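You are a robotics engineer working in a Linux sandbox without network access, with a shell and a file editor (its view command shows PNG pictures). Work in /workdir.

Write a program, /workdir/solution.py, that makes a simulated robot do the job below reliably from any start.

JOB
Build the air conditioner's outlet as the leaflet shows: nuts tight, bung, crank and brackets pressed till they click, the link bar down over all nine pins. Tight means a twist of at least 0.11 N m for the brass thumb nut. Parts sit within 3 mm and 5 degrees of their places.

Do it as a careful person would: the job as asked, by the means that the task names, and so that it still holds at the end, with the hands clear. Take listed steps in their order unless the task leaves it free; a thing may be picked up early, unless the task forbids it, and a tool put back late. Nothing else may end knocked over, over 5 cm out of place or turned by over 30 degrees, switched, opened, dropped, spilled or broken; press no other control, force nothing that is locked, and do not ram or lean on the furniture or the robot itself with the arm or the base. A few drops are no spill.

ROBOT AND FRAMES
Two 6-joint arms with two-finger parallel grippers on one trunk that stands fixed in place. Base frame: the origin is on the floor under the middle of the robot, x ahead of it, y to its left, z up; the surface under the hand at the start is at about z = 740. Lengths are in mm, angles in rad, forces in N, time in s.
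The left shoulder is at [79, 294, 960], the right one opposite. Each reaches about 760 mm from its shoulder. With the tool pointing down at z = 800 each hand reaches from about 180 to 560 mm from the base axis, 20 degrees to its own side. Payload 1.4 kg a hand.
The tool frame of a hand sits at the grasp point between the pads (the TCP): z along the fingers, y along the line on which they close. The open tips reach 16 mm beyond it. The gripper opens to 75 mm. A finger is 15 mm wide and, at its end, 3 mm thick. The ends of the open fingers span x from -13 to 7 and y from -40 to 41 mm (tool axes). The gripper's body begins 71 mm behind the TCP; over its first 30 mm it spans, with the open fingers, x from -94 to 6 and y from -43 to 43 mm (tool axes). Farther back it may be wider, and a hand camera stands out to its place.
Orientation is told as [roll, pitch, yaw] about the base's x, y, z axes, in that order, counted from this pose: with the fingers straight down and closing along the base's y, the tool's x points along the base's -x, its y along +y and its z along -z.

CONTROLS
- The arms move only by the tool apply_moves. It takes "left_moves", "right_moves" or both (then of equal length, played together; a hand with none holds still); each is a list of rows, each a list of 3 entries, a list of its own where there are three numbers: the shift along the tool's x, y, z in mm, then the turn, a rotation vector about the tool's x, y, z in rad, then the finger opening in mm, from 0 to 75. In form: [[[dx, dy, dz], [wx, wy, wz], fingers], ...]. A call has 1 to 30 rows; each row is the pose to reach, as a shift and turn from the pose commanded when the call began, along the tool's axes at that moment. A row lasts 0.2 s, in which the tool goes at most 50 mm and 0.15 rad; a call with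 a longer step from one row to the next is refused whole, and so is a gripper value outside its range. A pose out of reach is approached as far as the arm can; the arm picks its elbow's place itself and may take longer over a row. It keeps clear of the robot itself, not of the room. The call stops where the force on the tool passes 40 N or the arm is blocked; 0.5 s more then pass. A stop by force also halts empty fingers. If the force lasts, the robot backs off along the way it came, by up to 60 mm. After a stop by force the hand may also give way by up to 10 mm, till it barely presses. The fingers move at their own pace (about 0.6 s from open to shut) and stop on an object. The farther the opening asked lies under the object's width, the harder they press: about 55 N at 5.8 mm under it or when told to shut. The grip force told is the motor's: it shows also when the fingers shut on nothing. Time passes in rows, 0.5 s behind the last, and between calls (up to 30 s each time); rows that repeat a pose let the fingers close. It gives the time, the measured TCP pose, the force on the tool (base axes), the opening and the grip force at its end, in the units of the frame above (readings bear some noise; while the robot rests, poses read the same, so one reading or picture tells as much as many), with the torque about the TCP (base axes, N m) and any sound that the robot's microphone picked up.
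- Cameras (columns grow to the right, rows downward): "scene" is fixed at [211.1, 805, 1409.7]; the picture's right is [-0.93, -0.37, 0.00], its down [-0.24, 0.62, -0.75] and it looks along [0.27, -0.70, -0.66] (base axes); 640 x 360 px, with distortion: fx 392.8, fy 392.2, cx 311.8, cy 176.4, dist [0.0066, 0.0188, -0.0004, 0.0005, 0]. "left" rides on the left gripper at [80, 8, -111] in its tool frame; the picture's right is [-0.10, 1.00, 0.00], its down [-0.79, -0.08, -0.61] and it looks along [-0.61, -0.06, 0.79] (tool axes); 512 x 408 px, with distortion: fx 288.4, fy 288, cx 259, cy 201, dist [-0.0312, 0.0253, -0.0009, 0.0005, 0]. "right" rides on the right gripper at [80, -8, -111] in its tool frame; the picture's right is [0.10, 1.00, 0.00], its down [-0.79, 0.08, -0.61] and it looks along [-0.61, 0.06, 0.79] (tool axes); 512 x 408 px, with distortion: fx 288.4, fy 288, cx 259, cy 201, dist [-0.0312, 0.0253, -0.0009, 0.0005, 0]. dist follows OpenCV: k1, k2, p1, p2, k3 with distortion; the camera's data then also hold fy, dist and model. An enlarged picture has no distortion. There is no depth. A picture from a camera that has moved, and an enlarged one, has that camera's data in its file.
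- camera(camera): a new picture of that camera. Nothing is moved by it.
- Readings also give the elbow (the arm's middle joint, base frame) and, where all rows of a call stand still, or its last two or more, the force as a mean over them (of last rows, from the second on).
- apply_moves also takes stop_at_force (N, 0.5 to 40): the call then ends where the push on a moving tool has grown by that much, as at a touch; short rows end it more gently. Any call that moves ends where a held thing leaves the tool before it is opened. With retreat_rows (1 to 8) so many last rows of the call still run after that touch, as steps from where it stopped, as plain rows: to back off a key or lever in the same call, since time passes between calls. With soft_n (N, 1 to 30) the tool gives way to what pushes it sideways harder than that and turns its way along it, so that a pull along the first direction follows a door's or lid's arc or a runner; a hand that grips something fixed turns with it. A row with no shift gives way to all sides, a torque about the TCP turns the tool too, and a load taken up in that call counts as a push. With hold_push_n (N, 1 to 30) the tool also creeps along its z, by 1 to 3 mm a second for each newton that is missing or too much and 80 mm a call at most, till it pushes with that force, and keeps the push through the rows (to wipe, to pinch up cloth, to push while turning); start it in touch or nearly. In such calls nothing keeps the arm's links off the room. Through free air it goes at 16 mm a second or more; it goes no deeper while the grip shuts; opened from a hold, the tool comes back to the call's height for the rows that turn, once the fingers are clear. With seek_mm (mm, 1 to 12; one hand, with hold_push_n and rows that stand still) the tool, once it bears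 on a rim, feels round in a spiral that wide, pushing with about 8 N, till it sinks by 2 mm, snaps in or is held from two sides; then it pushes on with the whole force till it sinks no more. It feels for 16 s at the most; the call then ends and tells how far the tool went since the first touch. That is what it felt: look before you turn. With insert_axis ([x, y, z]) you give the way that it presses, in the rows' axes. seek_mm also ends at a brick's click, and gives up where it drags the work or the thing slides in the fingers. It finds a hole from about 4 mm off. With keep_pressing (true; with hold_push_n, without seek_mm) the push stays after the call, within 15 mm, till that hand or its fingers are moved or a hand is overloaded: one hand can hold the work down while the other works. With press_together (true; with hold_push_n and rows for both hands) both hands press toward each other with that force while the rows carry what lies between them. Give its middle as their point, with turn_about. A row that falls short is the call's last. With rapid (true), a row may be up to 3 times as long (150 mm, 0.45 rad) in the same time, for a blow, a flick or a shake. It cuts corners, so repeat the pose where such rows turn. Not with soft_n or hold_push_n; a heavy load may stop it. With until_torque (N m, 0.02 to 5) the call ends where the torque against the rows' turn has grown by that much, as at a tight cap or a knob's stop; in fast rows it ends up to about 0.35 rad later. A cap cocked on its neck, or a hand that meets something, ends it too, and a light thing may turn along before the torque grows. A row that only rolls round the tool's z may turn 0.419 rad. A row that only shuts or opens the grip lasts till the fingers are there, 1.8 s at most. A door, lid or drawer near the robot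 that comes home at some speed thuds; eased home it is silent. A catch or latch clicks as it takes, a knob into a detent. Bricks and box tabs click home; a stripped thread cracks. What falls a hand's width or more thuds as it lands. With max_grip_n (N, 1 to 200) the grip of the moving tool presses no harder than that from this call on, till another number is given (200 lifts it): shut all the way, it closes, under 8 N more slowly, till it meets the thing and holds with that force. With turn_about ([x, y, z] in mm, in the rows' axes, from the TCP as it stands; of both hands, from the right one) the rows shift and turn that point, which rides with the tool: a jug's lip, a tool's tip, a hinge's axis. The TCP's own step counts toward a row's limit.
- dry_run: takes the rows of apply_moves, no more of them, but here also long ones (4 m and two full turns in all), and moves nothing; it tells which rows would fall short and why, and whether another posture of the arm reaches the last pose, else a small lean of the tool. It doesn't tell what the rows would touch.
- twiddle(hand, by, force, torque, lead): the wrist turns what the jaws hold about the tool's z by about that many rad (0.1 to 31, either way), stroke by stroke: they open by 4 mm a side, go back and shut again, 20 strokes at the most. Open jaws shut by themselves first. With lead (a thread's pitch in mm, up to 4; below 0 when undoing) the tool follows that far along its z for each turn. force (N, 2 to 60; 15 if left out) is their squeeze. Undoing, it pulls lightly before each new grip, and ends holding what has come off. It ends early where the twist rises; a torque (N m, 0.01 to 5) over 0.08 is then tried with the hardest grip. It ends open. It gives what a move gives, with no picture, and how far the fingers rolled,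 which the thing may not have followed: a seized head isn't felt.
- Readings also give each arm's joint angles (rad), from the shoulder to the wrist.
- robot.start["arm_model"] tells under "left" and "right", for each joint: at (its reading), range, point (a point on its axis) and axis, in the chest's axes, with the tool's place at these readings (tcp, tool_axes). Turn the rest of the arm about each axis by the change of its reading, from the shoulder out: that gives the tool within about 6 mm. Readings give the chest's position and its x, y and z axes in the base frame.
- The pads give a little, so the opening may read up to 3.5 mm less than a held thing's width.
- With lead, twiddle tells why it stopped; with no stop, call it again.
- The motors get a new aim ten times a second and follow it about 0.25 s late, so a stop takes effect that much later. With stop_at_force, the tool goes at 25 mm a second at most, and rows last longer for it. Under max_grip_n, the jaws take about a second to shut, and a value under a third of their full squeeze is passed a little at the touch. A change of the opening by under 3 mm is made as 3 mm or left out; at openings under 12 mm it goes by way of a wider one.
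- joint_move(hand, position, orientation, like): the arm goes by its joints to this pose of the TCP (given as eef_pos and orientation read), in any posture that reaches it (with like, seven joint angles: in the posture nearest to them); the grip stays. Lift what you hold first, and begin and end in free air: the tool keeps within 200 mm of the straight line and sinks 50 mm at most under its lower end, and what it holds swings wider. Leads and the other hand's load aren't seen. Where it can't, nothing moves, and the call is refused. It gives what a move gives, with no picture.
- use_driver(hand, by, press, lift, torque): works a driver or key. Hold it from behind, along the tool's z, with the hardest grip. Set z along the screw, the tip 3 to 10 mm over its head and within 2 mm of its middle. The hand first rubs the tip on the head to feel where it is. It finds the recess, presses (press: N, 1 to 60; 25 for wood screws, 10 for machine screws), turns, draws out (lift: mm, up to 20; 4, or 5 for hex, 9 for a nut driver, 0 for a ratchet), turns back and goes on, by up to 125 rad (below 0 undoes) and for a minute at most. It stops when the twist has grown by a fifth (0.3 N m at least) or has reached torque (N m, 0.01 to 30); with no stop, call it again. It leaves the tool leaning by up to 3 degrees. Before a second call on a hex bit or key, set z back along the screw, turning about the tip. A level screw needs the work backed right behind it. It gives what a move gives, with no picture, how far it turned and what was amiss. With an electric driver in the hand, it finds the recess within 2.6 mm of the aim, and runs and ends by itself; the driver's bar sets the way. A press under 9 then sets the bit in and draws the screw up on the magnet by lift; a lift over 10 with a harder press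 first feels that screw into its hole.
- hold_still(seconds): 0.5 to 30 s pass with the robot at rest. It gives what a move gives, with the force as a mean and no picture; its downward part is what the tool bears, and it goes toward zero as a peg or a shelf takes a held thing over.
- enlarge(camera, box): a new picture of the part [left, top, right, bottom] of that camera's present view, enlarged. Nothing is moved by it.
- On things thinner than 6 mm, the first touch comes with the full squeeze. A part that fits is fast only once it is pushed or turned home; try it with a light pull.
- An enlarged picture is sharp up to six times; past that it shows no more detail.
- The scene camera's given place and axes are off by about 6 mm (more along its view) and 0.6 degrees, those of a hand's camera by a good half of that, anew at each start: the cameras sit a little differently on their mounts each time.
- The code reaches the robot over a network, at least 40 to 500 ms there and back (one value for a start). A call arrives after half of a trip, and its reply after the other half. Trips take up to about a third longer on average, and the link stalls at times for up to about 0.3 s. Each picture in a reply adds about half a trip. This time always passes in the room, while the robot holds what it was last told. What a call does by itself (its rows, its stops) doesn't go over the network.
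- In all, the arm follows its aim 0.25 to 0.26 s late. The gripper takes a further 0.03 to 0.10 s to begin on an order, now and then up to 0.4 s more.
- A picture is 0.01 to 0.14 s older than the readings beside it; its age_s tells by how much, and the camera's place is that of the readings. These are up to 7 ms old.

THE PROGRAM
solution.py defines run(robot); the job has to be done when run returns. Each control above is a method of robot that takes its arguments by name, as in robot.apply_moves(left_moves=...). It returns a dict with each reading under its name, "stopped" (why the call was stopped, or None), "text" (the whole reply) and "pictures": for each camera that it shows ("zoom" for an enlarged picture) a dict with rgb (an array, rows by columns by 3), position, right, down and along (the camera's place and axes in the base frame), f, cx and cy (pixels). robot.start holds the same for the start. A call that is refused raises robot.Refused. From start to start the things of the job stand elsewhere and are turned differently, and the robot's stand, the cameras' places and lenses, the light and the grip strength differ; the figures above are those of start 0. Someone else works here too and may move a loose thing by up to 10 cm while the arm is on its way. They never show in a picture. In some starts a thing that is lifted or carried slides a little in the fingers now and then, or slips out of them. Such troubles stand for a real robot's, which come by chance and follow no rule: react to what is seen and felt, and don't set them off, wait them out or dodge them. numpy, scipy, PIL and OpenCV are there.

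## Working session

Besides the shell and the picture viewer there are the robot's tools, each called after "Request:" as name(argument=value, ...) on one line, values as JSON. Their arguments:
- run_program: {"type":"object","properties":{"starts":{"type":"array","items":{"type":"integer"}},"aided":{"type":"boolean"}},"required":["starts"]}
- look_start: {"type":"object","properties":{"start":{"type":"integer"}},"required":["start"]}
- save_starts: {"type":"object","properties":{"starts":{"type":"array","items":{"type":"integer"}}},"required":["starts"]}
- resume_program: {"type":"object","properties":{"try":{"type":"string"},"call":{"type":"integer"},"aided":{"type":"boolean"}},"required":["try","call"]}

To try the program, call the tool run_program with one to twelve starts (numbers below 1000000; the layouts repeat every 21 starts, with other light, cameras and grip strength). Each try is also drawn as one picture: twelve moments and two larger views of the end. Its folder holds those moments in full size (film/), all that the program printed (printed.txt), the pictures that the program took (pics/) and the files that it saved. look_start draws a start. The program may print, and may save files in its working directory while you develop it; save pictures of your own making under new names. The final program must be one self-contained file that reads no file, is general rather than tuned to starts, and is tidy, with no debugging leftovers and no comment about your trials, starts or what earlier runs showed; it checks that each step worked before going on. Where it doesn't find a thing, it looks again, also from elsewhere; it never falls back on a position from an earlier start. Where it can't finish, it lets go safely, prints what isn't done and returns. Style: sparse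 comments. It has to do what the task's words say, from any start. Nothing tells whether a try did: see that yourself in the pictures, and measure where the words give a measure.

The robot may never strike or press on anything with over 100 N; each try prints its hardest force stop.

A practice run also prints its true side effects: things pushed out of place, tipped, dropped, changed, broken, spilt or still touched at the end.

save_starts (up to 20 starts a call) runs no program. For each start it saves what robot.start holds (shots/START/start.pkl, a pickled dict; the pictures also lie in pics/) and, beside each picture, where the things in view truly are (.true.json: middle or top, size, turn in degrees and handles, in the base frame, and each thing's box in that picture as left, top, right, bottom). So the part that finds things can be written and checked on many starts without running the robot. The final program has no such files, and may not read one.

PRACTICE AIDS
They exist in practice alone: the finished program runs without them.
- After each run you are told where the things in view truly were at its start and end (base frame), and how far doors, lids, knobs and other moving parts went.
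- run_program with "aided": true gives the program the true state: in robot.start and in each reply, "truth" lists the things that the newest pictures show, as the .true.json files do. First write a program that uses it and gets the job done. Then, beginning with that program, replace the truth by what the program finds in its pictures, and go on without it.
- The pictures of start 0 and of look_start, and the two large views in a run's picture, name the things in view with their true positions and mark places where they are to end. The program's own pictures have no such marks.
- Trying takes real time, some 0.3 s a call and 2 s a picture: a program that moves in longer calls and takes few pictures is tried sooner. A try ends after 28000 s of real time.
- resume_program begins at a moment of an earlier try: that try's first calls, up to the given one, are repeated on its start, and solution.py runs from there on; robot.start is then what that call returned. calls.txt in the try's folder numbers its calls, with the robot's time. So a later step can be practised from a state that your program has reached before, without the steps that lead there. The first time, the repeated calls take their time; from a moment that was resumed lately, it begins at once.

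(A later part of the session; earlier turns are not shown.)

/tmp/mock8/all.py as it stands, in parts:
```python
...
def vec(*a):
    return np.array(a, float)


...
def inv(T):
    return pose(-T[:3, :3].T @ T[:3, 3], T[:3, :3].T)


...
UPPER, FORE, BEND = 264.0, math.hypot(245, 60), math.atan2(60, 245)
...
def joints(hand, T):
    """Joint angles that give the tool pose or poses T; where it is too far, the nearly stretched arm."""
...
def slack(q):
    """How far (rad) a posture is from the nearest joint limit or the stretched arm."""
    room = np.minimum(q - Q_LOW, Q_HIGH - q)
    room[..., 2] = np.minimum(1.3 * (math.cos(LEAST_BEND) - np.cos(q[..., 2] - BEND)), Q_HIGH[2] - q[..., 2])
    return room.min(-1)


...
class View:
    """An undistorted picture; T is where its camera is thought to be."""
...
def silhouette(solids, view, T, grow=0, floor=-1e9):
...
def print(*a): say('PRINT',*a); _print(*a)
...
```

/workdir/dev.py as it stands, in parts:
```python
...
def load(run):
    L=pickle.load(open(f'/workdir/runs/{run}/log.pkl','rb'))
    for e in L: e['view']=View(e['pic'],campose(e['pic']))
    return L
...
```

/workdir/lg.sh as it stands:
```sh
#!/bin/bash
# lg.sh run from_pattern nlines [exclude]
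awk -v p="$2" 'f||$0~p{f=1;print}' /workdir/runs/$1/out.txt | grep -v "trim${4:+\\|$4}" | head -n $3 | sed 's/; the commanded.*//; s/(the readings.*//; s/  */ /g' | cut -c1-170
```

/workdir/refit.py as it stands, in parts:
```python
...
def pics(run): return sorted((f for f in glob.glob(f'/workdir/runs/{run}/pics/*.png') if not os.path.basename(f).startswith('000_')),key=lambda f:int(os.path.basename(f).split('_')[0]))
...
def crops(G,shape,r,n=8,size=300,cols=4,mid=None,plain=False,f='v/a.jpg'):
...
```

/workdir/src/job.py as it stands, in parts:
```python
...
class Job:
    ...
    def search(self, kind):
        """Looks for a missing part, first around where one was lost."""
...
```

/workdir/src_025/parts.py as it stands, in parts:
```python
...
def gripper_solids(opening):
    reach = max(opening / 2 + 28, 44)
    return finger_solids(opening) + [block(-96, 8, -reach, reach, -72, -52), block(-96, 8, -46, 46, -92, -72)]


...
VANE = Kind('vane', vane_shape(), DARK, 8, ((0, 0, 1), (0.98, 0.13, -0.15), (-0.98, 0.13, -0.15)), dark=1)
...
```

```bash
cd /workdir; sed -n 1,140p src/parts.py | grep -n -i -A14 "^VANE =\|class Kind" | head -70; cat > t_v.py <<'E'
from refit import *
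run=sys.argv[1]; ns=[int(a) for a in sys.argv[2:]]
F=pickle.load(open(f'runs/{run}/fits.pkl','rb')); P=pics(run); G=[]
for n in ns:
    f=[f for f in F if f['n']==n and f['kind']=='vane'][-1]
    p=json.load(open(P[n-1][:-3]+'json')); p['rgb']=cv2.imread(P[n-1])[:,:,::-1]; v=View(p,f['mount']); v.T=np.eye(4); v.name=str(n)
    v.blocked=silhouette(gripper_solids(f['opening']),v,f['mount'] if 0 else inv(f['mount']),2); G.append([[v],f['C']])
    H=f['mount']@f['C']; print(n,H[:3,3],Rotation.from_matrix(H[:3,:3]).as_euler('yxz',True),'eye',inv(f['C'])[:3,3])
crops(G,VANE.shape,16,size=480,cols=3,mid=(0,0,14),f='v/a.jpg'); 
E
python t_v.py 025_start3 238 240 247 248 252 281
```

```text
117:class Kind:
118-    """A sort of thing. ups are the directions in it that can point up when it is at rest, turn is the
119-    angle after which it looks the same (0: round), and blur and scale_blur tell how far one
120-    picture's fit may be off (mm and degrees; share of the distance)."""
121-
122-    def __init__(self, name, shape, colour, count=1, ups=((0, 0, 1),), turn=360, dark=0,
123-                 blur=(0.1, 0.1, 0.1, 0.7, 0.7, 0.5), scale_blur=0.006):
124-        self.name, self.shape, self.colour, self.count, self.turn = name, shape, colour, count, turn
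125-        self.blur, self.scale_blur, self.dark = vec(*blur), scale_blur, dark
126-        self.low, self.high = shape.corners.min(0), shape.corners.max(0)
127-        self.middle, self.radius = (self.low + self.high) / 2, np.linalg.norm(self.high - self.low) / 2
128-        self.rests = [self.set_down(pose(R=Rotation.align_vectors([UP], [unit(vec(*up))])[0].as_matrix())) for up in ups]
129-        self.leanings = [self.set_down(turn(a * DEG) @ pose(R=rest[:3, :3]))
130-                         for rest in self.rests for turn in (rot_x, rot_y) for a in (-25, 25)]
131-
238 [-1.62  0.07 53.84] [179.95  -0.06 -89.79] eye [ 11.4   86.63 164.88]
240 [-1.83  0.06 54.13] [179.96  -0.06 -89.78] eye [ 11.36  86.79 165.17]
247 [18.52  0.82 45.9 ] [-179.91   30.09   89.97] eye [ -11.05 -135.94  102.66]
248 [22.86  0.24 45.55] [179.99  33.74  90.03] eye [ -11.38 -138.4    95.93]
252 [22.46  0.17 46.39] [179.96  33.53  90.01] eye [ -11.42 -138.83   96.94]
281 [21.82  0.13 47.77] [-179.96   32.69   90.01] eye [ -11.59 -138.66   99.76]
```

View /workdir/v/a.jpg

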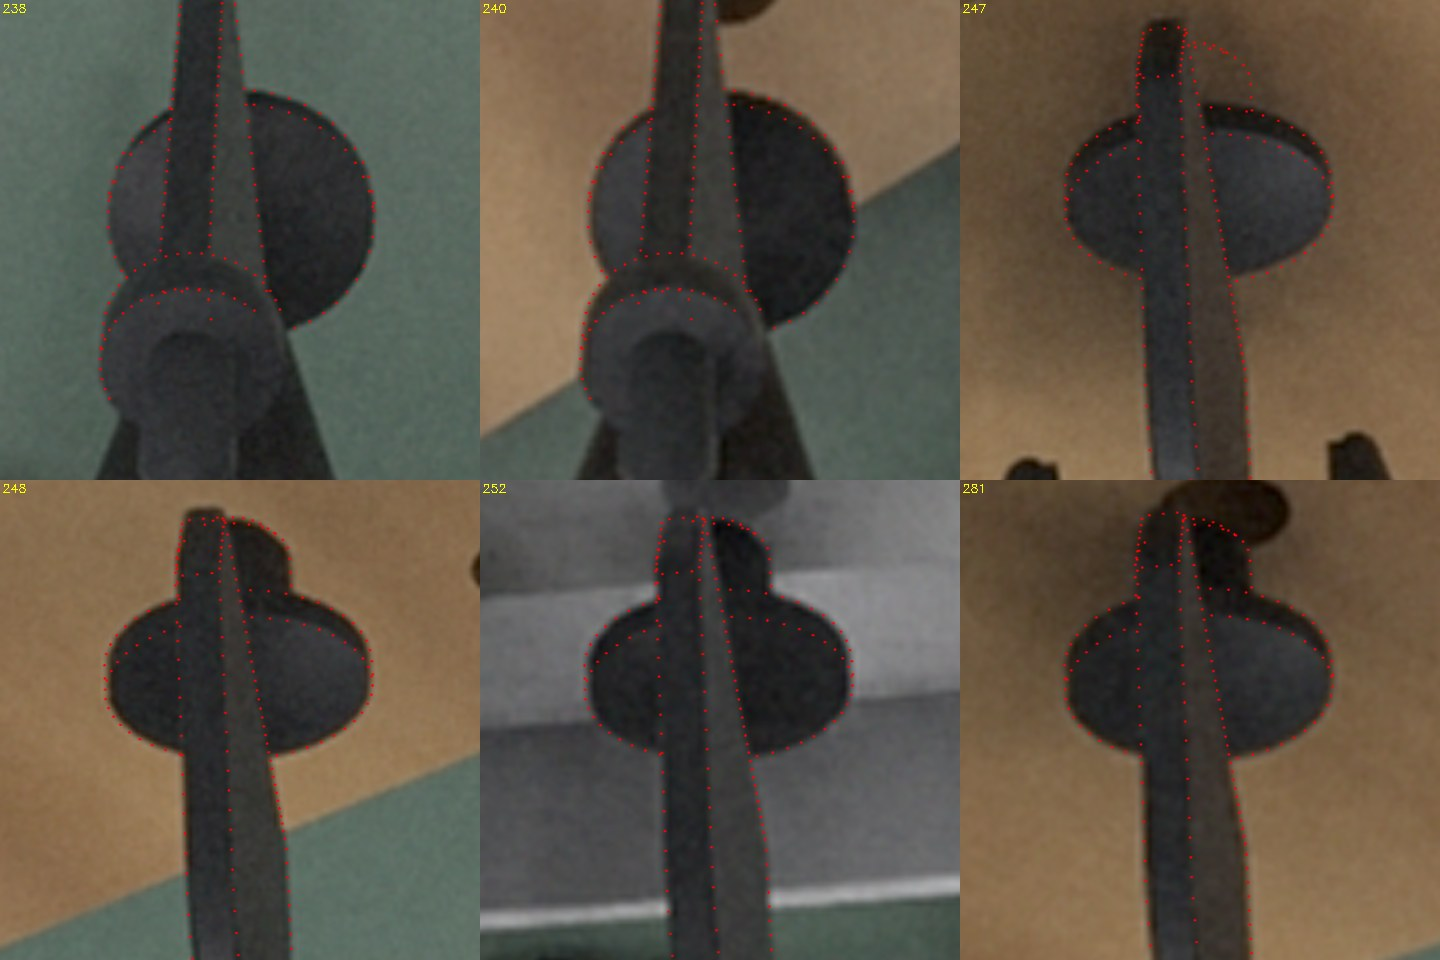

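```bash
cd /workdir; cat > t_mine.py <<'E'
import glob,re,sys,numpy as np
def nums(s): return [float(x) for x in re.findall(r'-?\d+\.?\d*',s)]
rows=[]
for f in sorted(sum((glob.glob(f'runs/{r}_*/out.txt') for r in sys.argv[2:]),[])):
    cur=None
    for l in open(f):
        if ' carry ' in l:
            cur=None
            if 'carry '+sys.argv[1] in l:
                m=re.search(r'w([\d.]+) cost.*from \[(.*?)\] y(\S+) t(\d+) to \[(.*?)\] y(\S+) t(\d+) (.*)',l)
                cur=dict(run=f[5:-8],c=l.split()[1],w=float(m[1]),z=nums(m[2])[2],t=int(m[4]),to=m[8].strip(),p=nums(m[5]),y=m[6],inh=None,at=[],ok=False,tilt=[]); rows.append(cur)
        elif cur:
            if 'picked inhand' in l: cur['inh']=nums(l.split('inhand')[1])
            elif ' at [' in l: cur['at'].append(nums(l.split(' at ')[1]))
            elif 'placed F' in l: cur['ok']=True; cur=None
            elif 'put_back' in l or 'PRINT' in l: cur['why']=l.split(None,2)[2].strip(); cur=None
import collections
T=collections.defaultdict(list)
for r in rows:
    if r['inh'] is None or r['to']=='table': continue
    r['dips']=sum(1 for a in r['at'] if a[2]<11.3)
    r['first']=r['ok'] and sum(1 for i,a in enumerate(r['at']) if a[2]>11.3 and i and r['at'][i-1][2]<11.3)==0
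    T[(r['w'],r['t']//10*10)].append(r)
for k in sorted(T):
    R=T[k]; a=np.array([r['inh'] for r in R]); print(k,len(R),'first %.2f ok %.2f'%(np.mean([r['first'] for r in R]),np.mean([r['ok'] for r in R])),'inh mean',a.mean(0).round(1),'sd',a.std(0).round(1))
for k in sorted(T):
    for r in T[k]:
        if not r['first'] or abs(r['inh'][4])>2.5: print(r['run'],r['c'],r['w'],'t',r['t'],r['to'][:4],'y',r['y'],r['inh'],'dips',r['dips'],r['ok'],'first' if r['first'] else '',r.get('why','')[:30])
E
python t_mine.py vane 024 025 | cut -c1-140
```

```text
(2.5, 0) 8 first 1.00 ok 1.00 inh mean [-0.1  0.  -0.2  0.  -0.3  0.1] sd [0.2 0.  0.3 0.1 0.8 0.1]
(2.5, 10) 38 first 0.84 ok 0.97 inh mean [ 0.3  0.  -0.2  0.1 -0.4 -0. ] sd [0.4 0.  0.4 0.1 0.5 0.1]
(2.5, 20) 33 first 0.97 ok 1.00 inh mean [-0.   0.  -0.2  0.   0.1  0. ] sd [0.4 0.  0.4 0.1 0.8 0.1]
(2.5, 30) 20 first 0.95 ok 0.95 inh mean [-0.2  0.  -0.3 -0.   0.4  0. ] sd [0.8 0.  0.5 0.1 1.1 0.1]
(2.5, 40) 9 first 0.89 ok 1.00 inh mean [-0.  -0.  -0.5 -0.   0.3 -0. ] sd [0.7 0.1 0.5 0.  0.3 0.1]
(2.5, 50) 5 first 1.00 ok 1.00 inh mean [-0.3  0.  -0.3  0.1  0.1 -0. ] sd [0.5 0.  0.6 0.1 0.2 0. ]
(2.5, 60) 4 first 0.75 ok 0.75 inh mean [-0.3  0.  -0.2  0.   0.2  0.1] sd [0.6 0.  0.2 0.1 0.1 0.1]
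(4.4, 0) 3 first 0.67 ok 1.00 inh mean [ 0.5  0.   0.2 -0.  -0.8 -0.4] sd [0.5 0.  0.  0.  0.5 0.4]
(4.4, 10) 4 first 0.75 ok 0.75 inh mean [-0.2 -0.1 -0.1 -0.3  0.   1.2] sd [0.5 0.1 0.4 0.4 0.2 0.8]
(4.4, 20) 2 first 0.50 ok 0.50 inh mean [-0.2  0.  -0.3  0.  -0.2 -0.5] sd [0.2 0.  0.5 0.1 0.2 0.3]
(4.4, 30) 1 first 1.00 ok 1.00 inh mean [-0.7  0.  -0.7 -2.1  1.2 -4. ] sd [0. 0. 0. 0. 0. 0.]
(4.4, 40) 9 first 0.56 ok 1.00 inh mean [-0.2  0.  -0.2 -0.3  0.6 -0.6] sd [0.7 0.1 0.4 1.  0.6 1.1]
(4.4, 50) 2 first 0.00 ok 0.50 inh mean [-0.7  0.   0.4 -0.2  1.2 -0.1] sd [0.  0.1 0.1 0.4 0.6 0.2]
(4.4, 60) 3 first 0.00 ok 0.33 inh mean [-0.5  0.   0.2  0.3  1.7  0.2] sd [0.3 0.2 0.4 0.9 1.  0.2]
(46.2, 10) 1 first 1.00 ok 1.00 inh mean [ 1.   0.1  0.2  0.   0.1 -0.1] sd [0. 0. 0. 0. 0. 0.]
(46.2, 30) 1 first 1.00 ok 1.00 inh mean [-0.1  0.   0.   0.1  0.   0. ] sd [0. 0. 0. 0. 0. 0.]
(46.4, 40) 1 first 0.00 ok 1.00 inh mean [-0.1  0.  -0.1 -0.4  1.   0. ] sd [0. 0. 0. 0. 0. 0.]
(46.5, 10) 1 first 1.00 ok 1.00 inh mean [ 0.   0.  -0.5 -0.2 -0.2  0.1] sd [0. 0. 0. 0. 0. 0.]
(46.5, 20) 5 first 1.00 ok 1.00 inh mean [-0.1  0.  -0.2 -0.1  0.3  0. ] sd [0.3 0.  0.3 0.  0.1 0.2]
(46.5, 30) 2 first 1.00 ok 1.00 inh mean [ 0.   0.  -0.1 -0.4  0.6 -0.2] sd [0.5 0.  0.  0.1 0.2 0. ]
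(46.5, 40) 1 first 1.00 ok 1.00 inh mean [-0.4  0.   0.  -0.4  1.   0.2] sd [0. 0. 0. 0. 0. 0.]
(46.5, 50) 2 first 1.00 ok 1.00 inh mean [ 0.2  0.  -0.2 -0.2  0.7  0. ] sd [0.2 0.1 0.9 0.2 0.  0.1]
024_start26 c672 2.5 t 10 base y 167 [0.2, -0.0, -0.1, 0.0, -0.5, 0.1] dips 2 True  
024_start37 c661 2.5 t 10 base y -179 [0.4, 0.0, 0.4, 0.1, 0.0, 0.1] dips 0 False  PRINT again: the vane has slip
024_start39 c591 2.5 t 10 base y 178 [0.3, -0.0, -0.1, 0.0, -0.5, -0.2] dips 2 True  
024_start39 c656 2.5 t 10 base y 179 [0.4, 0.0, 0.2, 0.1, -0.4, -0.0] dips 2 True  
025_start10 c575 2.5 t 10 base y -180 [0.6, 0.0, -0.8, 0.1, -0.4, 0.1] dips 2 True  
025_start19 c953 2.5 t 10 base y -174 [-0.2, 0.0, 0.0, 0.0, -0.7, -0.2] dips 2 True  
024_start26 c703 2.5 t 20 base y 168 [-0.2, -0.0, -0.3, 0.0, -0.4, -0.0] dips 2 True  
025_start3 c967 2.5 t 20 base y 175 [-0.5, -0.0, -0.4, -0.0, 2.6, 0.1] dips 1 True first 
025_start3 c695 2.5 t 30 base y 175 [0.9, 0.1, 0.8, -0.1, 4.2, 0.1] dips 8 False  put_back
024_start36 c862 2.5 t 40 base y 178 [0.5, -0.0, -0.8, -0.1, 0.4, -0.0] dips 2 True  
025_start2 c2321 2.5 t 60 base y 176 [0.3, -0.0, -0.2, -0.0, 0.3, 0.1] dips 0 False  PRINT TIME UP
024_start27 c597 4.4 t 0 base y 43 [-0.2, -0.0, 0.3, -0.0, -0.1, -0.0] dips 7 True  
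024_start26 c767 4.4 t 10 base y 32 [-0.0, 0.0, -0.8, 0.1, -0.1, 0.2] dips 8 False  put_back
025_start17 c957 4.4 t 20 base y -80 [0.0, -0.0, 0.2, -0.1, -0.5, -0.2] dips 1 False  put_back
024_start21 c707 4.4 t 40 base y 107 [-0.3, 0.0, -0.7, 0.1, 0.4, -0.2] dips 2 True  
024_start21 c788 4.4 t 45 base y 92 [-0.1, 0.1, -0.3, 0.6, 1.0, -0.4] dips 8 True  
024_start21 c942 4.4 t 45 vane y -132 [-0.5, -0.2, 0.1, -3.1, -0.2, -3.7] dips 2 True  
024_start34 c703 4.4 t 45 base y 98 [0.0, 0.1, -0.6, 0.0, -0.3, -0.2] dips 2 True  
024_start21 c743 4.4 t 50 base y 92 [-0.7, 0.1, 0.3, 0.3, 1.8, -0.3] dips 2 False  put_back
025_start3 c923 4.4 t 50 base y 130 [-0.7, -0.1, 0.5, -0.6, 0.5, 0.1] dips 3 True  
025_start2 c2161 4.4 t 60 vane y 136 [-0.6, 0.3, 0.7, 1.6, 2.7, 0.5] dips 0 False  put_back
025_start2 c2198 4.4 t 60 vane y 151 [-0.1, -0.1, 0.3, -0.6, 0.4, -0.0] dips 2 True  
025_start7 c763 4.4 t 60 base y -90 [-0.7, -0.1, -0.3, -0.0, 2.0, 0.1] dips 8 False  put_back
025_start20 c835 46.4 t 45 vane y 120 [-0.1, 0.0, -0.1, -0.4, 1.0, -0.0] dips 2 True  
```

```bash
cd /workdir; ./lg.sh 025_start7 'c763  carry' 150 'misfit\|see base' | grep -v "held vane.* s0 " | head -34 | cut -c1-130; echo; ./lg.sh 025_start17 'c957  carry' 44 'misfit\|see base' | cut -c1-200
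```

```text
1461 c763 carry vane right w4.4 cost17.0 from [656.2 26.6 810.5] y-179 t60 to [ 590.7 -115.6 815.2] y-90 t60 base
1465 c765 v267 see vane 0.90/113 s19 [-2.3 4.8 1.5 0.1 -1.1 0.6] 
1468 c767 v268 see vane 0.83/179 s7 [-0.7 -1.8 -0.1 -0.1 1.3 -0.5] 
1472 c769 v269 see vane 0.84/140 s2 [-0.8 0.6 0.5 0.1 0.3 -0.2] 
1478 c774 v270 held vane 0.88/140 s2 [ 0.5 -0.1 -2.1 -0.1 2.2 -0. ] 
1478 c774 picked inhand [-0.7 -0.1 -0.3 -0. 2. 0.1]
1478 c774 place w 3.4 60.0
1485 c778 at [-1.6 1. 37.4] [ 0.1 -0.2 0.3] F [-2.5 0.7 0.8]
1489 c780 at [-0.3 0.6 14. ] [0.1 0.1 0.1] F [ 0.7 -0.2 0.9]
1493 c782 at [ 0. 3.3 10. ] [ 1.1 0.2 -0. ] F [ 5.4 -3.1 3.7]
1501 c787 at [ 1. 1.2 14.4] [ 0.2 -0.1 0.1] F [-4.3 1.3 1. ]
1510 c790 at [ 0.8 3.2 10.3] [ 1.2 -0.2 -0. ] F [ 4.1 -1.2 3.3]
1518 c795 at [ 0.6 0.2 14. ] [ 0.1 -0. 0.2] F [0.7 0.4 0.5]
1528 c798 at [ 0.9 2.9 10.3] [ 1.1 -0.1 -0. ] F [-3.8 -1.2 3.6]
1536 c803 at [ 1.4 -0.4 14.8] [ 0.1 -0.2 0.2] F [-5.6 0.6 0.9]
1545 c806 at [ 0.8 2.3 10.8] [ 1.1 -0.1 -0. ] F [-3.9 -0.5 2.1]
1554 c811 at [ 1.1 1.9 14.3] [ 0.2 -0.2 0.3] F [-5.1 0.8 0.5]
1563 c814 at [ 0.6 3.5 10.7] [ 0.8 0.1 -0. ] F [-6.3 0.5 3.3]
1571 c819 at [-0.5 -0.2 12.9] [-0.2 0.3 -0. ] F [2.2 0.6 0.1]
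1580 c822 at [ 1.9 2.4 10.5] [ 0.9 -0.2 -0. ] F [ 3.2 -0.4 3.1]
1589 c827 at [-0.6 -0.1 13.8] [-0.1 -0. 0.1] F [-4.9 0.1 0.1]
1598 c830 at [-0.5 2.3 10.5] [ 0.9 -0.1 0.1] F [-5.1 -0.4 2.8]
1606 c835 v294 held vane 0.33/123 s1 [ 0.2 0.1 -0.7 -0.3 -0. 0.1] BAD
1606 c835 at [-0.1 0.6 13.4] [0.2 0. 0.3] F [ 1.5 -0.2 0.6]
1616 c838 at [ 1. 3. 10.4] [ 0.9 -0.3 0.1] F [-6.1 -0.1 2.4]
1621 c841 put_back
1621 c841 place w 3.2 59.5
1629 c844 v297 held vane 0.65/125 s4 [ 1.5 -0.2 -2.8 -0.5 0.8 -0.3] 
1629 c844 at [-1.8 -0.8 25. ] [-0.2 1. 0.4] F [ 0.5 -0.6 0.3]
1632 c846 v298 held vane 0.69/125 s6 [ 0.6 -0.2 -1.1 -0.8 0.3 -1.4] 
1632 c846 at [-1.8 -0.6 7.1] [-0.3 0.7 0.6] F [0.8 1.3 1.3]
1635 c847 placed F [1.2 0.6 1. ]
1638 c849 PRINT again: the vane does not go in
1642 c851 v299 see vane block 0.90/30 s1 [-0.5 1.1 1. 0.1 -0. 0.1] 

1770 c957 carry vane left w4.4 cost8.9 from [402.2 512. 814.4] y170 t20 to [604.3 94.9 818.9] y-80 t20 base
1775 c959 v317 see vane 0.88/130 s9 [-1.5 2.8 1. 0.2 0.3 0.2] 
1778 c961 v318 see vane 0.87/124 s1 [ 0.5 -0.3 0.3 0.1 0.1 -0.1] 
1780 c963 v319 see vane 0.85/154 s0 [-0.2 0.1 0.1 0.1 0.1 -0. ] 
1785 c967 v320 held vane 0.92/117 s1 [ 0.3 0. -1.6 -0.2 -0.2 -0. ] 
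1785 c967 picked inhand [ 0. -0. 0.2 -0.1 -0.5 -0.2]
1785 c967 place w 3.1 49.8
1792 c971 v322 held vane 0.81/94 s0 [-0.1 -0. -0. -0. 0.1 -0.1] 
1792 c971 at [-10.1 -1.7 33.5] [-0. 0. -0.2] F [-6.2 1.3 -0.6]
1795 c973 v323 held vane 0.77/96 s0 [-0.3 -0. -0.2 -0. -0.1 -0. ] 
1795 c973 at [ 1.1 -1.5 15. ] [-0.3 -0.3 0.2] F [-10.6 1.9 0.2]
1798 c975 v324 held vane 0.82/96 s0 [-0.2 0. -0.2 -0.1 -0.1 0. ] 
1798 c975 at [-2.1 -3.1 8.4] [-0.7 0.4 0.1] F [ 7.4 -0.1 5.5]
1802 c977 ! l F [ 5.2 -1.3 -2. ] M [0.02, 0.04, 0.0] z816.6 w 3.1 stopped in row 3 (left hand): the force on the tool passed its limit at 40 N 
1802 c978 v325 held vane 0.81/115 s2 [-0.7 -0. -0.4 -0.1 -0.6 0.2] 
1802 c978 put_back
1802 c978 place w 3.1 50.1
1804 c979 ! l F [ 8. -1.8 -0.9] M [0.12, 0.06, 0.0] z835.6 w 3.1 stopped in row 3 (left hand): the force on the tool passed its limit at 40 N 
1804 c980 v326 held vane 0.81/116 s0 [-0. -0. -0.1 -0.1 -0.1 0.1] 
1805 c981 ! l F [-9.5 2.1 -2.3] M [0.11, 0.0, -0.04] z842.3 w 3.1 stopped in row 3 (left hand): the force on the tool passed its limit at 40 N 
1805 c982 v327 held vane 0.81/116 s0 [ 0.1 -0. -0.1 -0. -0.1 0. ] 
1808 c983 ! l F [ 8. -1.9 -1.5] M [-0.01, 0.09, 0.0] z835.3 w 3.1 stopped in row 3 (left hand): the force on the tool passed its limit at 40 N 
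1808 c984 v328 held vane 0.81/116 s0 [ 0.1 0. -0.1 -0. -0.1 -0. ] 
1809 c985 ! l F [-25.9 4.7 -6.7] M [0.06, -0.05, -0.03] z827.7 w 3.1 stopped in row 2 (left hand): the force on the tool passed its limit at 40 N 
1809 c986 v329 held vane 0.81/116 s0 [-0.1 0. 0.1 -0.1 -0.1 -0.1] 
1810 c987 ! l F [ 7. -0.8 -2.3] M [0.0, -0.03, -0.01] z826.5 w 3.1 stopped in row 2 (left hand): the force on the tool passed its limit at 40 N 
1810 c988 v330 held vane 0.81/116 s0 [ 0. -0. -0.1 0. -0.1 -0. ] 
1812 c989 ! l F [ 6.3 -1. -0.1] M [0.04, 0.06, 0.01] z831.7 w 3.1 stopped in row 3 (left hand): the force on the tool passed its limit at 40 N 
1812 c990 v331 held vane 0.81/115 s0 [ 0. 0. -0.1 0. -0.1 -0. ] 
1812 c990 PRINT again: the arm was stopped on its way
1812 c990 PRINT again: no camera gets near enough
1812 c990 PRINT again: no camera gets near enough
1812 c990 PRINT again: no camera gets near enough
1812 c990 PRINT again: no camera gets near enough
1812 c990 PRINT again: no camera gets near enough
1812 c990 PRINT again: no camera gets near enough
1812 c990 PRINT again: no camera gets near enough
1812 c990 PRINT again: no camera gets near enough
1812 c990 FITTED vane False base [586.8 106.3 739.5] y-95 t0
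1812 c990 PRINT not done: vane
1812 c990 PRINT not done: vane
1812 c990 PRINT not done: link bar
1812 c990 PRINT not done: bracket
1812 c990 PRINT not done: bracket
```

```bash
cd /workdir; cat src/kin.py | sed -n 60,175p; sed -n '1,3p' runs/025_start17/calls.txt | cut -c1-200; grep -E "^ *9(7[0-9]|8[0-2])\b" runs/025_start17/calls.txt | cut -c1-200
```

```text
def apply(T, pts):
    return np.asarray(pts, float) @ T[:3, :3].T + T[:3, 3]


def exp(x):
    return pose(x[:3], cv2.Rodrigues(np.array(x[3:6], float))[0])


def log(T):
    return np.concatenate([T[:3, 3], Rotation.from_matrix(T[:3, :3]).as_rotvec()])


def gap(A, B):
    d = log(inv(A) @ B)
    return np.linalg.norm(d[:3]), np.linalg.norm(d[3:])


def between(A, B, step, turn):
    """Poses that lead from A to B in steps of at most that many mm and rad."""
    d = log(inv(A) @ B)
    n = int(max(np.linalg.norm(d[:3]) / step, np.linalg.norm(d[3:]) / turn)) + 1
    return [A @ exp(d * (i + 1) / n) for i in range(n)]


def heading(T):
    return math.atan2(T[1, 0], T[0, 0])


def raised(T, dz):
    return shift(z=dz) @ T


def tilt(T):
    return math.acos(min(abs(T[2, 2]), 1))


DOWN = rot_y(math.pi)


def aimed(p, yaw=0.0, pitch=0.0, roll=0.0):
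    """A tool pose, in degrees from pointing straight down; pitch lowers the camera's side."""
    return pose(p) @ rot_z(yaw * DEG) @ rot_y(-pitch * DEG) @ rot_x(roll * DEG) @ DOWN


# ---------------------------------------------------------------- kinematics

Q_LOW = vec(-2.58, -1.536, 0.24, -1.536, -1.536, -2.059)
Q_HIGH = vec(2.58, 2.059, 3.054, 1.536, 1.536, 2.059)
UPPER, FORE, BEND = 264.0, math.hypot(245, 60), math.atan2(60, 245)
LEAST_BEND = 0.2


def root(hand):
    return vec(60, 300 * SIDE[hand], 960)


def shoulder_distance(hand, p):
    return np.linalg.norm((p - root(hand))[:2])


def nearest_hand(p):
    return 'left' if p[1] > 0 else 'right'


def frames(hand, q):
    a = pose(root(hand)) @ rot_z(q[0])
    b = a @ shift(x=20) @ rot_y(q[1])
    c = b @ shift(z=UPPER) @ rot_y(q[2])
    d = c @ shift(-60, 0, 245) @ rot_y(q[3])
    e = d @ shift(z=74) @ rot_x(q[4])
    f = e @ rot_z(q[5])
    return a, b, c, d, e, f, f @ shift(44, 0, 166.3)


def forward(hand, q):
    return frames(hand, q)[-1]


def joints(hand, T):
    """Joint angles that give the tool pose or poses T; where it is too far, the nearly stretched arm."""
    w = T[..., :3, 3] - 166.3 * T[..., :3, 2] - 44 * T[..., :3, 0] - root(hand)
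    q1 = np.arctan2(w[..., 1], w[..., 0])
    c, s = np.cos(q1)[..., None], np.sin(q1)[..., None]
    ahead, aside, up = c * T[..., 0, :3] + s * T[..., 1, :3], c * T[..., 1, :3] - s * T[..., 0, :3], T[..., 2, :3]
    pitch = np.arctan2(ahead[..., 2], up[..., 2]) % (2 * math.pi)
    r = np.hypot(w[..., 0], w[..., 1]) - 20 - 74 * np.sin(pitch)
    z = w[..., 2] - 74 * np.cos(pitch)
    e = np.arccos(np.clip((r * r + z * z - UPPER ** 2 - FORE ** 2) / (2 * UPPER * FORE), -1, math.cos(LEAST_BEND)))
    q2 = np.arctan2(r, z) - np.arctan2(FORE * np.sin(e), UPPER + FORE * np.cos(e))
    return np.stack([q1, q2, e + BEND, pitch - q2 - e - BEND, -np.arcsin(np.clip(aside[..., 2], -1, 1)),
                     np.arctan2(aside[..., 0], aside[..., 1])], -1)


def slack(q):
    """How far (rad) a posture is from the nearest joint limit or the stretched arm."""
    room = np.minimum(q - Q_LOW, Q_HIGH - q)
    room[..., 2] = np.minimum(1.3 * (math.cos(LEAST_BEND) - np.cos(q[..., 2] - BEND)), Q_HIGH[2] - q[..., 2])
    return room.min(-1)


def read_joints(hand, reply):
    a = reply[hand + '_joint angles']
    s = -SIDE[hand]
    return vec(s * a[0], a[1], a[3], a[4], s * (a[5] - math.pi / 2), s * a[6])


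def read_pose(hand, reply):
    R = Rotation.from_euler('xyz', reply[hand + '_orientation']).as_matrix()
    return pose(reply[hand + '_eef_pos'], R) @ DOWN


def camera_pose(picture):
    axes = np.array([picture['right'], picture['down'], picture['along']]).T
    return pose(picture['position'], Rotation.from_matrix(axes).as_matrix())
1 4.5 s apply_moves
2 6.8 s apply_moves
3 11.3 s apply_moves
970 1791.5 s camera
971 1792.1 s enlarge
972 1794.9 s apply_moves
973 1795.0 s enlarge
974 1797.6 s apply_moves
975 1797.7 s enlarge
976 1800.9 s apply_moves
977 1802.3 s apply_moves
978 1802.4 s enlarge
979 1803.8 s apply_moves
980 1803.9 s enlarge
981 1805.2 s apply_moves
982 1805.8 s enlarge
```

```bash
cd /workdir; cat > t_e.py <<'E'
from refit import *
import re
rows=[]
for run in sorted(glob.glob('runs/02[45]_*')):
    try: F=pickle.load(open(run+'/fits.pkl','rb'))
    except: continue
    E={}
    for f in F:
        E[f['n']]=(f['hand'],f['cam']@inv(f['mount']))
    n=None
    for l in open(run+'/out.txt'):
        m=re.search(r' v(\d+) ',l)
        if m: n=int(m[1])
        if ' at [' in l and n in E:
            x=[float(a) for a in re.findall(r'-?\d+\.?\d*',l.split(' at ')[1])]
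            q=joints(*E[n]); rows.append((q[2]-BEND,np.hypot(x[6],x[7]),run[5:],n,slack(q)))
        if 'passed its limit' in l or 'blocked' in l or 'out of reach' in l: print(run[5:],n,(joints(*E[n])-vec(0,0,BEND,0,0,0)).round(2) if n in E else '',l[:110].strip())
e=np.array([r[:2] for r in rows])
for lo,hi in zip([0,.3,.35,.4,.45,.5,.6,.7,.9,1.2],[.3,.35,.4,.45,.5,.6,.7,.9,1.2,3]):
    k=(e[:,0]>=lo)&(e[:,0]<hi)
    if k.any(): print(lo,k.sum(),np.percentile(e[k,1],[50,90,100]).round(1))
E
python t_e.py | cut -c1-190 | awk '!s[$1 $2]++' | tail -30
```

```text
024_start26 309 [-0.51  0.21  2.    0.87  0.04 -0.15] 1631 c869     ! l F [-0.2 -0.5 -0.4] M [0.02, -0.01, 0.0] z875.9 w 43.9 left hand out of reach, approached as
024_start34 349 [-1.19  1.1   0.61  1.05  0.11  0.76] 1661 c912     ! l F [ 1.9 -3.5  0.5] M [0.0, 0.02, -0.03] z778.4 w 55.1 left hand out of reach, approached as
025_start17 59 [-0.18  1.33  0.2   1.29  0.16 -2.02] 356 c144     ! l F [10.1 -1.2  0.8] M [0.07, 0.06, -0.01] z779.1 w 15.4 stopped in row 10 (left hand): the fo
025_start17 60 [-0.18  1.38  0.2   1.26  0.17 -2.02] 358 c146     ! l F [ 8.5 -1.5 -1.5] M [-0.02, 0.03, -0.04] z794.4 w 15.6 stopped in row 3 (left hand): the fo
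025_start17 61 [-0.18  1.35  0.2   1.31  0.17 -2.02] 359 c148     ! l F [10.5 -1.9 -2.1] M [-0.02, 0.01, -0.01] z789.0 w 15.6 stopped in row 2 (left hand): the fo
025_start17 62 [-0.18  1.36  0.2   1.34  0.17 -2.02] 360 c150     ! l F [ 7.6 -0.8 -2.9] M [-0.03, 0.09, 0.01] z796.5 w 15.6 stopped in row 3 (left hand): the for
025_start17 63 [-0.18  1.34  0.2   1.36  0.17 -2.02] 362 c152     ! l F [-30.9   5.6  -6.9] M [-0.01, -0.12, -0.06] z851.5 w 15.6 stopped in row 5 (left hand): th
025_start17 324 [-0.19  1.32  0.2   1.24  0.35 -1.96] 1802 c977     ! l F [ 5.2 -1.3 -2. ] M [0.02, 0.04, 0.0] z816.6 w 3.1 stopped in row 3 (left hand): the force
025_start17 325 [-0.19  1.34  0.2   1.3   0.35 -1.96] 1804 c979     ! l F [ 8.  -1.8 -0.9] M [0.12, 0.06, 0.0] z835.6 w 3.1 stopped in row 3 (left hand): the force
025_start17 326 [-0.19  1.3   0.2   1.34  0.34 -1.96] 1805 c981     ! l F [-9.5  2.1 -2.3] M [0.11, 0.0, -0.04] z842.3 w 3.1 stopped in row 3 (left hand): the force
025_start17 327 [-0.19  1.29  0.2   1.34  0.34 -1.96] 1808 c983     ! l F [ 8.  -1.9 -1.5] M [-0.01, 0.09, 0.0] z835.3 w 3.1 stopped in row 3 (left hand): the force
025_start17 328 [-0.19  1.3   0.2   1.36  0.34 -1.96] 1809 c985     ! l F [-25.9   4.7  -6.7] M [0.06, -0.05, -0.03] z827.7 w 3.1 stopped in row 2 (left hand): the
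025_start17 329 [-0.19  1.31  0.2   1.36  0.34 -1.96] 1810 c987     ! l F [ 7.  -0.8 -2.3] M [0.0, -0.03, -0.01] z826.5 w 3.1 stopped in row 2 (left hand): the forc
025_start17 330 [-0.19  1.31  0.2   1.34  0.34 -1.96] 1812 c989     ! l F [ 6.3 -1.  -0.1] M [0.04, 0.06, 0.01] z831.7 w 3.1 stopped in row 3 (left hand): the force
025_start17 331 [-0.19  1.3   0.2   1.35  0.34 -1.96] 1814 c991     ! l F [ 9.3 -2.  -2. ] M [0.04, 0.03, -0.01] z840.4 w 3.1 stopped in row 3 (left hand): the forc
025_start17 332 [-0.19  1.29  0.2   1.35  0.34 -1.96] 1816 c993     ! l F [-1.3  0.  -5.3] M [-0.01, 0.06, 0.03] z852.0 w 3.1 stopped in row 3 (left hand): the forc
025_start4 408 [ 0.67  0.87  1.17  0.44  0.34 -0.95] 2279 c1166     ! r F [-7.4 -4.2 12.3] M [0.87, 0.01, 0.27] z806.2 w 13.7 stopped in row 8 (right hand): the fo
0 8 [ 4.1  8.4 10.8]
0.3 12 [4.  6.2 6.6]
0.35 21 [2.8 7.9 9.7]
0.4 21 [ 1.6  6.1 11.7]
0.45 60 [3.8 6.  9.1]
0.5 110 [3.4 5.5 7.3]
0.6 247 [ 2.8  5.2 11.1]
0.7 327 [2.7 4.8 9.9]
0.9 255 [1.6 3.8 9.2]
1.2 303 [1.3 2.7 6.1]
```

```bash
cd /workdir; ./lg.sh 025_start3 'c897 FIT vane' 22 'misfit\|see base'| cut -c1-150; grep "thing vane" runs/025_start3/out.txt | head -9 | cut -c1-80;  echo; ./lg.sh 025_start20 'c896 FIT vane' 24 'misfit\|see base'| cut -c1-150;  ./lg.sh 025_start20 'c617 FIT vane' 20 'misfit\|see base'| cut -c1-150; grep "thing vane" runs/025_start20/out.txt | head -9 | cut -c1-80
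```

```text
1726 c897 FIT vane [95. 13. 5.] cpu187
1733 c901 v327 see vane 0.83/140 s1 [ 0.7 0.9 -1. 0. 0.4 -3. ] 
1733 c901 examine vane True [753.9 256.5 739.8] y-6 t0 w0.00
1740 c905 v329 see vane 0.86/134 s1 [ 0.7 0.8 -0.9 0.4 0.2 0.6] 
1740 c905 carry vane left w4.4 cost15.2 from [747.4 268.9 810.1] y-156 t60 to [ 590.5 -133.2 815.2] y115 t60 base
1747 c908 v330 see vane 0.92/110 s3 [ 0.9 -0.9 0.6 -0.1 -1.1 -0.6] 
1749 c910 v331 see vane 0.85/180 s3 [-0.6 -0.6 -0.8 -0.4 0.3 -0.5] 
1752 c912 v332 see vane 0.87/146 s1 [-0. -0.6 0.5 -0.1 0.2 0.1] 
1757 c915 PRINT again: the fingers did not close on the vane
1760 c917 forget vane [756.1 256.4 741.6] y-6 t0
1760 c917 forget vane [756.1 256.4 741.6] y-6 t0
1760 c917 PRINT again: the vane is not where it seemed to be
1764 c920 v335 see vane 0.80/146 s0 [ 1.1 0.3 0.2 -0.1 0.3 -1.2] 
1764 c920 examine vane True [704.6 59.2 740.4] y5 t0 w0.00
1770 c923 v337 see vane 0.86/107 s3 [-0.8 -2.5 -1.1 -0.1 -0.7 -0.6] 
1770 c923 carry vane left w4.4 cost17.0 from [695.5 76.7 811.8] y170 t50 to [586.1 -80.6 816.9] y130 t50 base
1774 c925 v338 see vane 0.85/174 s6 [-2. -3.1 0. 0. 0.5 0.1] 
1777 c927 v339 see vane 0.83/126 s10 [0.2 2.5 0.1 0.2 0.5 0.6] 
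1780 c929 v340 see vane 0.80/82 s20 [ 0.7 -1.4 2.4 -0. 0.2 0. ] 
1787 c934 v341 held vane 0.82/137 s2 [ 1. 0.5 0.4 -0.5 0.8 0.1] 
1787 c934 picked inhand [-0.7 -0.1 0.5 -0.6 0.5 0.1]
1787 c934 place w 3.0 55.9
  86 c51   thing vane block [499.  239.8 740.2] y-0 t0 w0.86
  86 c51   thing vane [703.5  59.  740.3] y6 t0 w1.45
  86 c51   thing vane [441.8 356.5 740. ] y30 t1 w1.44
  86 c51   thing vane [292.  189.6 741.2] y-142 t0 w1.44
  86 c51   thing vane [703.2 127.2 740. ] y137 t0 w1.44
  86 c51   thing vane [753.3 255.6 740.3] y-3 t0 w1.43
  86 c51   thing vane [375.8 410.2 739.9] y122 t1 w1.40
  86 c51   thing vane [311.7  92.4 740. ] y5 t0 w1.37
  86 c51   thing vane [509.8 352.  740.3] y-62 t0 w1.34

1883 c896 FIT vane [-25. 13. 5.] cpu207
1892 c900 v313 see vane 0.47/140 s6 [ 3.7 -1.4 -4.2 1.7 3.2 -3.8] BAD
1892 c900 examine vane False [493.5 340.8 749.4] y73 t77 w0.00
1900 c904 v315 see vane 0.39/131 s5 [-3.5 2. 0.1 1.5 3.7 -5.4] BAD
1900 c904 examine vane False [493.5 340.8 749.4] y73 t77 w0.00
1910 c907 v316 see vane block 1.00/86 s6 [-0.2 -1.8 0. -0.1 -0. -0.2] 
1910 c908 v317 see vane 0.50/101 s5 [ 1.1 0.9 -3.8 1. 2.7 -0.6] BAD
1910 c908 examine vane False [493.5 340.8 749.4] y73 t77 w0.00
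1922 c911 v318 see vane block 0.94/135 s3 [-0.3 0.5 0.7 0.3 0.1 0.2] 
1922 c912 v319 see vane 0.45/128 s6 [ 4.9 -1.7 -0.5 1.4 4.4 -4.3] BAD
1922 c912 examine vane False [493.5 340.8 749.4] y73 t77 w0.00
1922 c912 forget vane [493.5 340.8 749.4] y73 t77
1922 c912 PRINT again: the vane is not where it seemed to be
1922 c912 search vane
1931 c915 v320 see vane block 0.94/93 s0 [-0.1 -0.3 0.2 0. -0. -0. ] 
1935 c917 v321 see vane block 0.76/85 s0 [-0.2 -0.1 0.4 0. -0. 0. ] 
1940 c919 v322 see vane block 0.95/131 s2 [-0.2 0. 0.7 0.2 0. 0.1] 
1947 c921 v323 see vane block 1.00/55 s0 [-0. -0.2 -0. -0. -0. -0. ] 
1954 c925 v325 see vane 0.46/133 s6 [ 5.5 -1.3 -4.1 0.9 2.7 -4.7] BAD
1954 c925 examine vane False [492.2 341.7 749.8] y71 t79 w0.00
1962 c929 v327 see vane 0.42/124 s10 [ 1.5 -1.1 -0.8 3.9 5.4 -2.9] BAD
1962 c929 examine vane False [492.2 341.7 749.8] y71 t79 w0.00
1972 c932 v328 see vane block 1.00/92 s0 [ 0. 0. 0.1 -0. -0. -0.1] 
1972 c933 v329 see vane 0.65/103 s0 [ 0.1 -0.1 -0.2 -0. 0.2 -0. ] 
1352 c617 FIT vane [-65. 13. 5.] cpu111
1369 c622 v193 see vane block 1.00/102 s5 [ 0. 1.1 0.6 0.1 -0.1 0.1] 
1369 c623 v194 see vane 0.15/122 s7 [10.2 5.4 1.3 1.1 1.5 -8.5] BAD
1369 c623 examine vane False [477.6 289.4 744.9] y129 t0 w0.00
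1378 c626 v195 see vane block 1.00/74 s11 [-0.1 1.4 0.3 0. -0. 0.1] 
1378 c627 v196 see vane 0.11/152 s2 [-0.1 7.7 -0.3 0.3 -0.9 0.4] BAD
1378 c627 examine vane False [477.6 289.4 744.9] y129 t0 w0.00
1388 c631 v198 see vane 0.14/116 s10 [-13.1 -11.9 2.3 1.4 -0.5 -1.4] BAD
1388 c631 examine vane False [477.6 289.4 744.9] y129 t0 w0.00
1399 c634 v199 see vane block 0.91/112 s26 [-0.9 1.2 2.2 0.3 0. 0.2] 
1399 c635 v200 see vane 0.22/125 s0 [ 0.8 0.8 0.4 -1. 0.8 -1.4] BAD
1399 c635 examine vane False [477.6 289.4 744.9] y129 t0 w0.00
1399 c635 forget vane [477.6 289.4 744.9] y129 t0
1399 c635 PRINT again: the vane is not where it seemed to be
1399 c635 search vane
1408 c637 v201 see vane block 0.79/86 s13 [-0.4 1.2 1.1 0.1 -0. 0.1] 
1414 c639 v202 see vane block 0.91/141 s12 [-0.8 2.6 1.4 0.5 0. 0.4] 
1422 c642 v203 see vane block 0.33/118 s1 [ 0. -0.1 0.6 0. -0.1 -0. ] BAD
1422 c643 v204 see vane 0.78/101 s0 [-0. -0. 0.6 0.2 0.3 0. ] 
1422 c643 examine vane True [412.3 367. 745. ] y-90 t0 w1.21
  98 c51   thing vane block [452.9 385.5 740.1] y-0 t0 w0.87
  98 c51   thing vane [315.5 516.8 740.1] y-85 t0 w1.55
  98 c51   thing vane [628.7 495.4 740.5] y-88 t1 w1.46
  98 c51   thing vane [623.3 289.6 740.1] y-4 t0 w1.45
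  98 c51   thing vane [305.5 319.2 740.5] y-98 t0 w1.44
  98 c51   thing vane [416.7 488.4 740.1] y77 t0 w1.44
  98 c51   thing vane [682.3 430.4 740.2] y-11 t0 w1.39
  98 c51   thing vane [410.7 365.9 754.8] y-88 t2 w1.34
2091 c987   thing vane block [451.2 387.  740.1] y0 t0 w0.87
```

```bash
cd /workdir; R=runs/025_start20; python mont.py v/a.jpg 3 0.9 $R/v194.jpg $R/v313.jpg $R/v315.jpg $R/v317.jpg $R/v327.jpg $R/v329.jpg; sed -n 283,322p src/scene.py; grep -n -A12 "def vane\|^VANE\b\|VANE_SHAPE" src/parts.py | head -60
```

```text
                   for yaw in range(0, (kind.turn or 1) if abs(rest[2, 2]) > 0.99 else 360, 20)]
        guesses.sort(key=lambda g: -g[0])
        best, tried = None, []
        screens = self.screens(view, thing or Thing(kind), guesses[0][2])
        for share, bonus, T, (rest, yaw, floor, surface) in guesses:
            if share < max(0.4, guesses[0][0] - 0.2) or len(tried) == 8:
                break
            if any(np.abs(T[:3, 1:] - other[:3, 1:]).max(0) @ (1, 1, 0.15) < 0.55 for other in tried):
                continue
            tried.append(T)
            spins = kind.turn or abs(T[2, 2]) < 0.9
            T = max((guess(rest, yaw + d * bool(spins), floor, surface) for d in (0, -7, 7)), key=lambda g: g[0])[2]
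            reaches = [r for r in (14, 9, 6, 4) if r < 3.5 / blob.mm] + [3, 2, 2]
            spread = (5, 5, 7, 12, 12, 10) if leaning else (3, 3, 1.5, 1.5, 1.5, 10 if spins else 0.1)
            found = fit(kind.shape, [view], T, spread, level_pivot(kind, T), reaches, dark=kind.dark, screens=screens)
            found.worth = overlap(found.T, surface)[0] + 0.6 * found.score + bonus
            if kind is MOTOR:
                shaft = silhouette(kind.shape.solids[-1:], view, found.T, 1)
                found.worth += 0.15 if (view.colours[shaft] == BRASS).sum() > 0.06 * shaft.sum() else -0.15
            found.rest, found.floor = rest, floor
            if best is None or found.worth > best.worth:
                best = found
        return best

    def taken(self, kind, T, but=None):
        """Whether a like part is known to be there."""
        p = apply(T, kind.middle)
        for other in [t for t in self.standing(but) if t.kind in SMALL and t.kind.colour == kind.colour]:
            sure = other.seat is not None or other in self.belief.things
            if np.linalg.norm((other.middle() - p)[:2 + sure]) < (0.4 if sure else 0.8) * kind.radius + 8 * (not sure):
                return True
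        return False

    def find_small(self, views, leaning=False):
        """Adds the parts that are still missing."""
        for view in views:
            view.T = self.belief.camera(view)
        for colour in sorted({k.colour for k in SMALL if self.missing(k)}):
            patches = [(view, blob) for view in views for blob in self.blobs(view, colour)]
            finds = []
29:def vane_shape():
30-    blade = np.array([[21.3, 12.1], [21.3, 55.6], [1.9, 55.6], [-22.8, 43.7], [-24.85, 39.5], [-24.85, 19.2],
31-                      [-19.9, 12.1]])
32-    return Shape([turned([(2.7, 0), (3.88, 1.3), (3.88, 9.85)]), rod(9, 9.85, 11.85), moved(ACROSS, slab(blade, -1.24, 1.24)),
33-                  rod(4.6, 52.4, 55.8, (0, 17)), turned([(2.18, 55.8), (2.18, 64.1), (0.5, 67)], (0, 17))], step=1.2)
34-
35-
36-def crank_shape():
37-    return Shape([rod(6.5, 0, 35), block(-4.7, 4.7, 0, 21.6, 29.2, 34.99, 4),
38-                  turned([(2.2, 35), (2.2, 43), (0.6, 46)], (0, 17))], step=1)
39-
40-
41-def bracket_shape():
--
81:def vane_block_shape():
82-    return Shape([block(-150, 150, -45, 45, 0, 15)], [level(circle(4.4, 16, p), 15) for p in VANE_NESTS], step=3)
83-
84-
85-def parts_block_shape():
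86-    holes = [circle(5.5, 16, (-115, 25)), circle(14.8, 24, MOTOR_HOLE)]
87-    holes += [oblong(104.5, 125.5, y - 4.5, y + 4.5) for y in (-25, 25)]
88-    return Shape([block(-150, 150, -52, 52, 0, 15, 2.5), rod(2.4, 15, 25, (-115, -25))],
89-                 [level(h, 15) for h in holes], step=3, well=level(holes[1], 15))
90-
91-
92-def finger_solids(opening):
93-    """Each finger as tip, middle and root, in the tool's axes."""
--
154:VANE = Kind('vane', vane_shape(), DARK, 8, ((0, 0, 1), (0.98, 0.13, -0.15), (-0.98, 0.13, -0.15)), dark=1)
155-BRACKET = Kind('bracket', bracket_shape(), PALE, 2, ANY_WAY + ((0, 1, 0),), turn=180)
156-SMALL = (BUNG, NUT, CRANK, BRACKET, MOTOR, VANE)
157-CLICKING = (BUNG, CRANK, BRACKET)
158-KINDS = SMALL + (BASE, LEAFLET, RACK, VANE_BLOCK, PARTS_BLOCK, BAR, LOUVRE)
159-BOARDS = {BASE: 4.2, RACK: 7.5, VANE_BLOCK: 15.0, PARTS_BLOCK: 15.0}
160-# Places in a board at which parts rest at another height: x, y, radius and that height.
161-HOLLOWS = {BASE: [(x, RAIL_Y, 12, RAIL_TOP) for x in VANE_X] + [(x, RAIL_Y, 6, 28.3) for x in STUD_X] +
162-                 [(MOTOR_X, RAIL_Y, 12, 28.0), (*DRAIN, 5, 9.5)] + [(x, y, 10, 7.5) for x, y in SOCKETS],
163-           VANE_BLOCK: [(x, y, 6, 5.0) for x, y in VANE_NESTS],
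164-           PARTS_BLOCK: [(-115, 25, 7, 7.5), (*MOTOR_HOLE, 15, 4.0), (115, 25, 10, 4.7), (115, -25, 10, 4.7)]}
165-
166-
```

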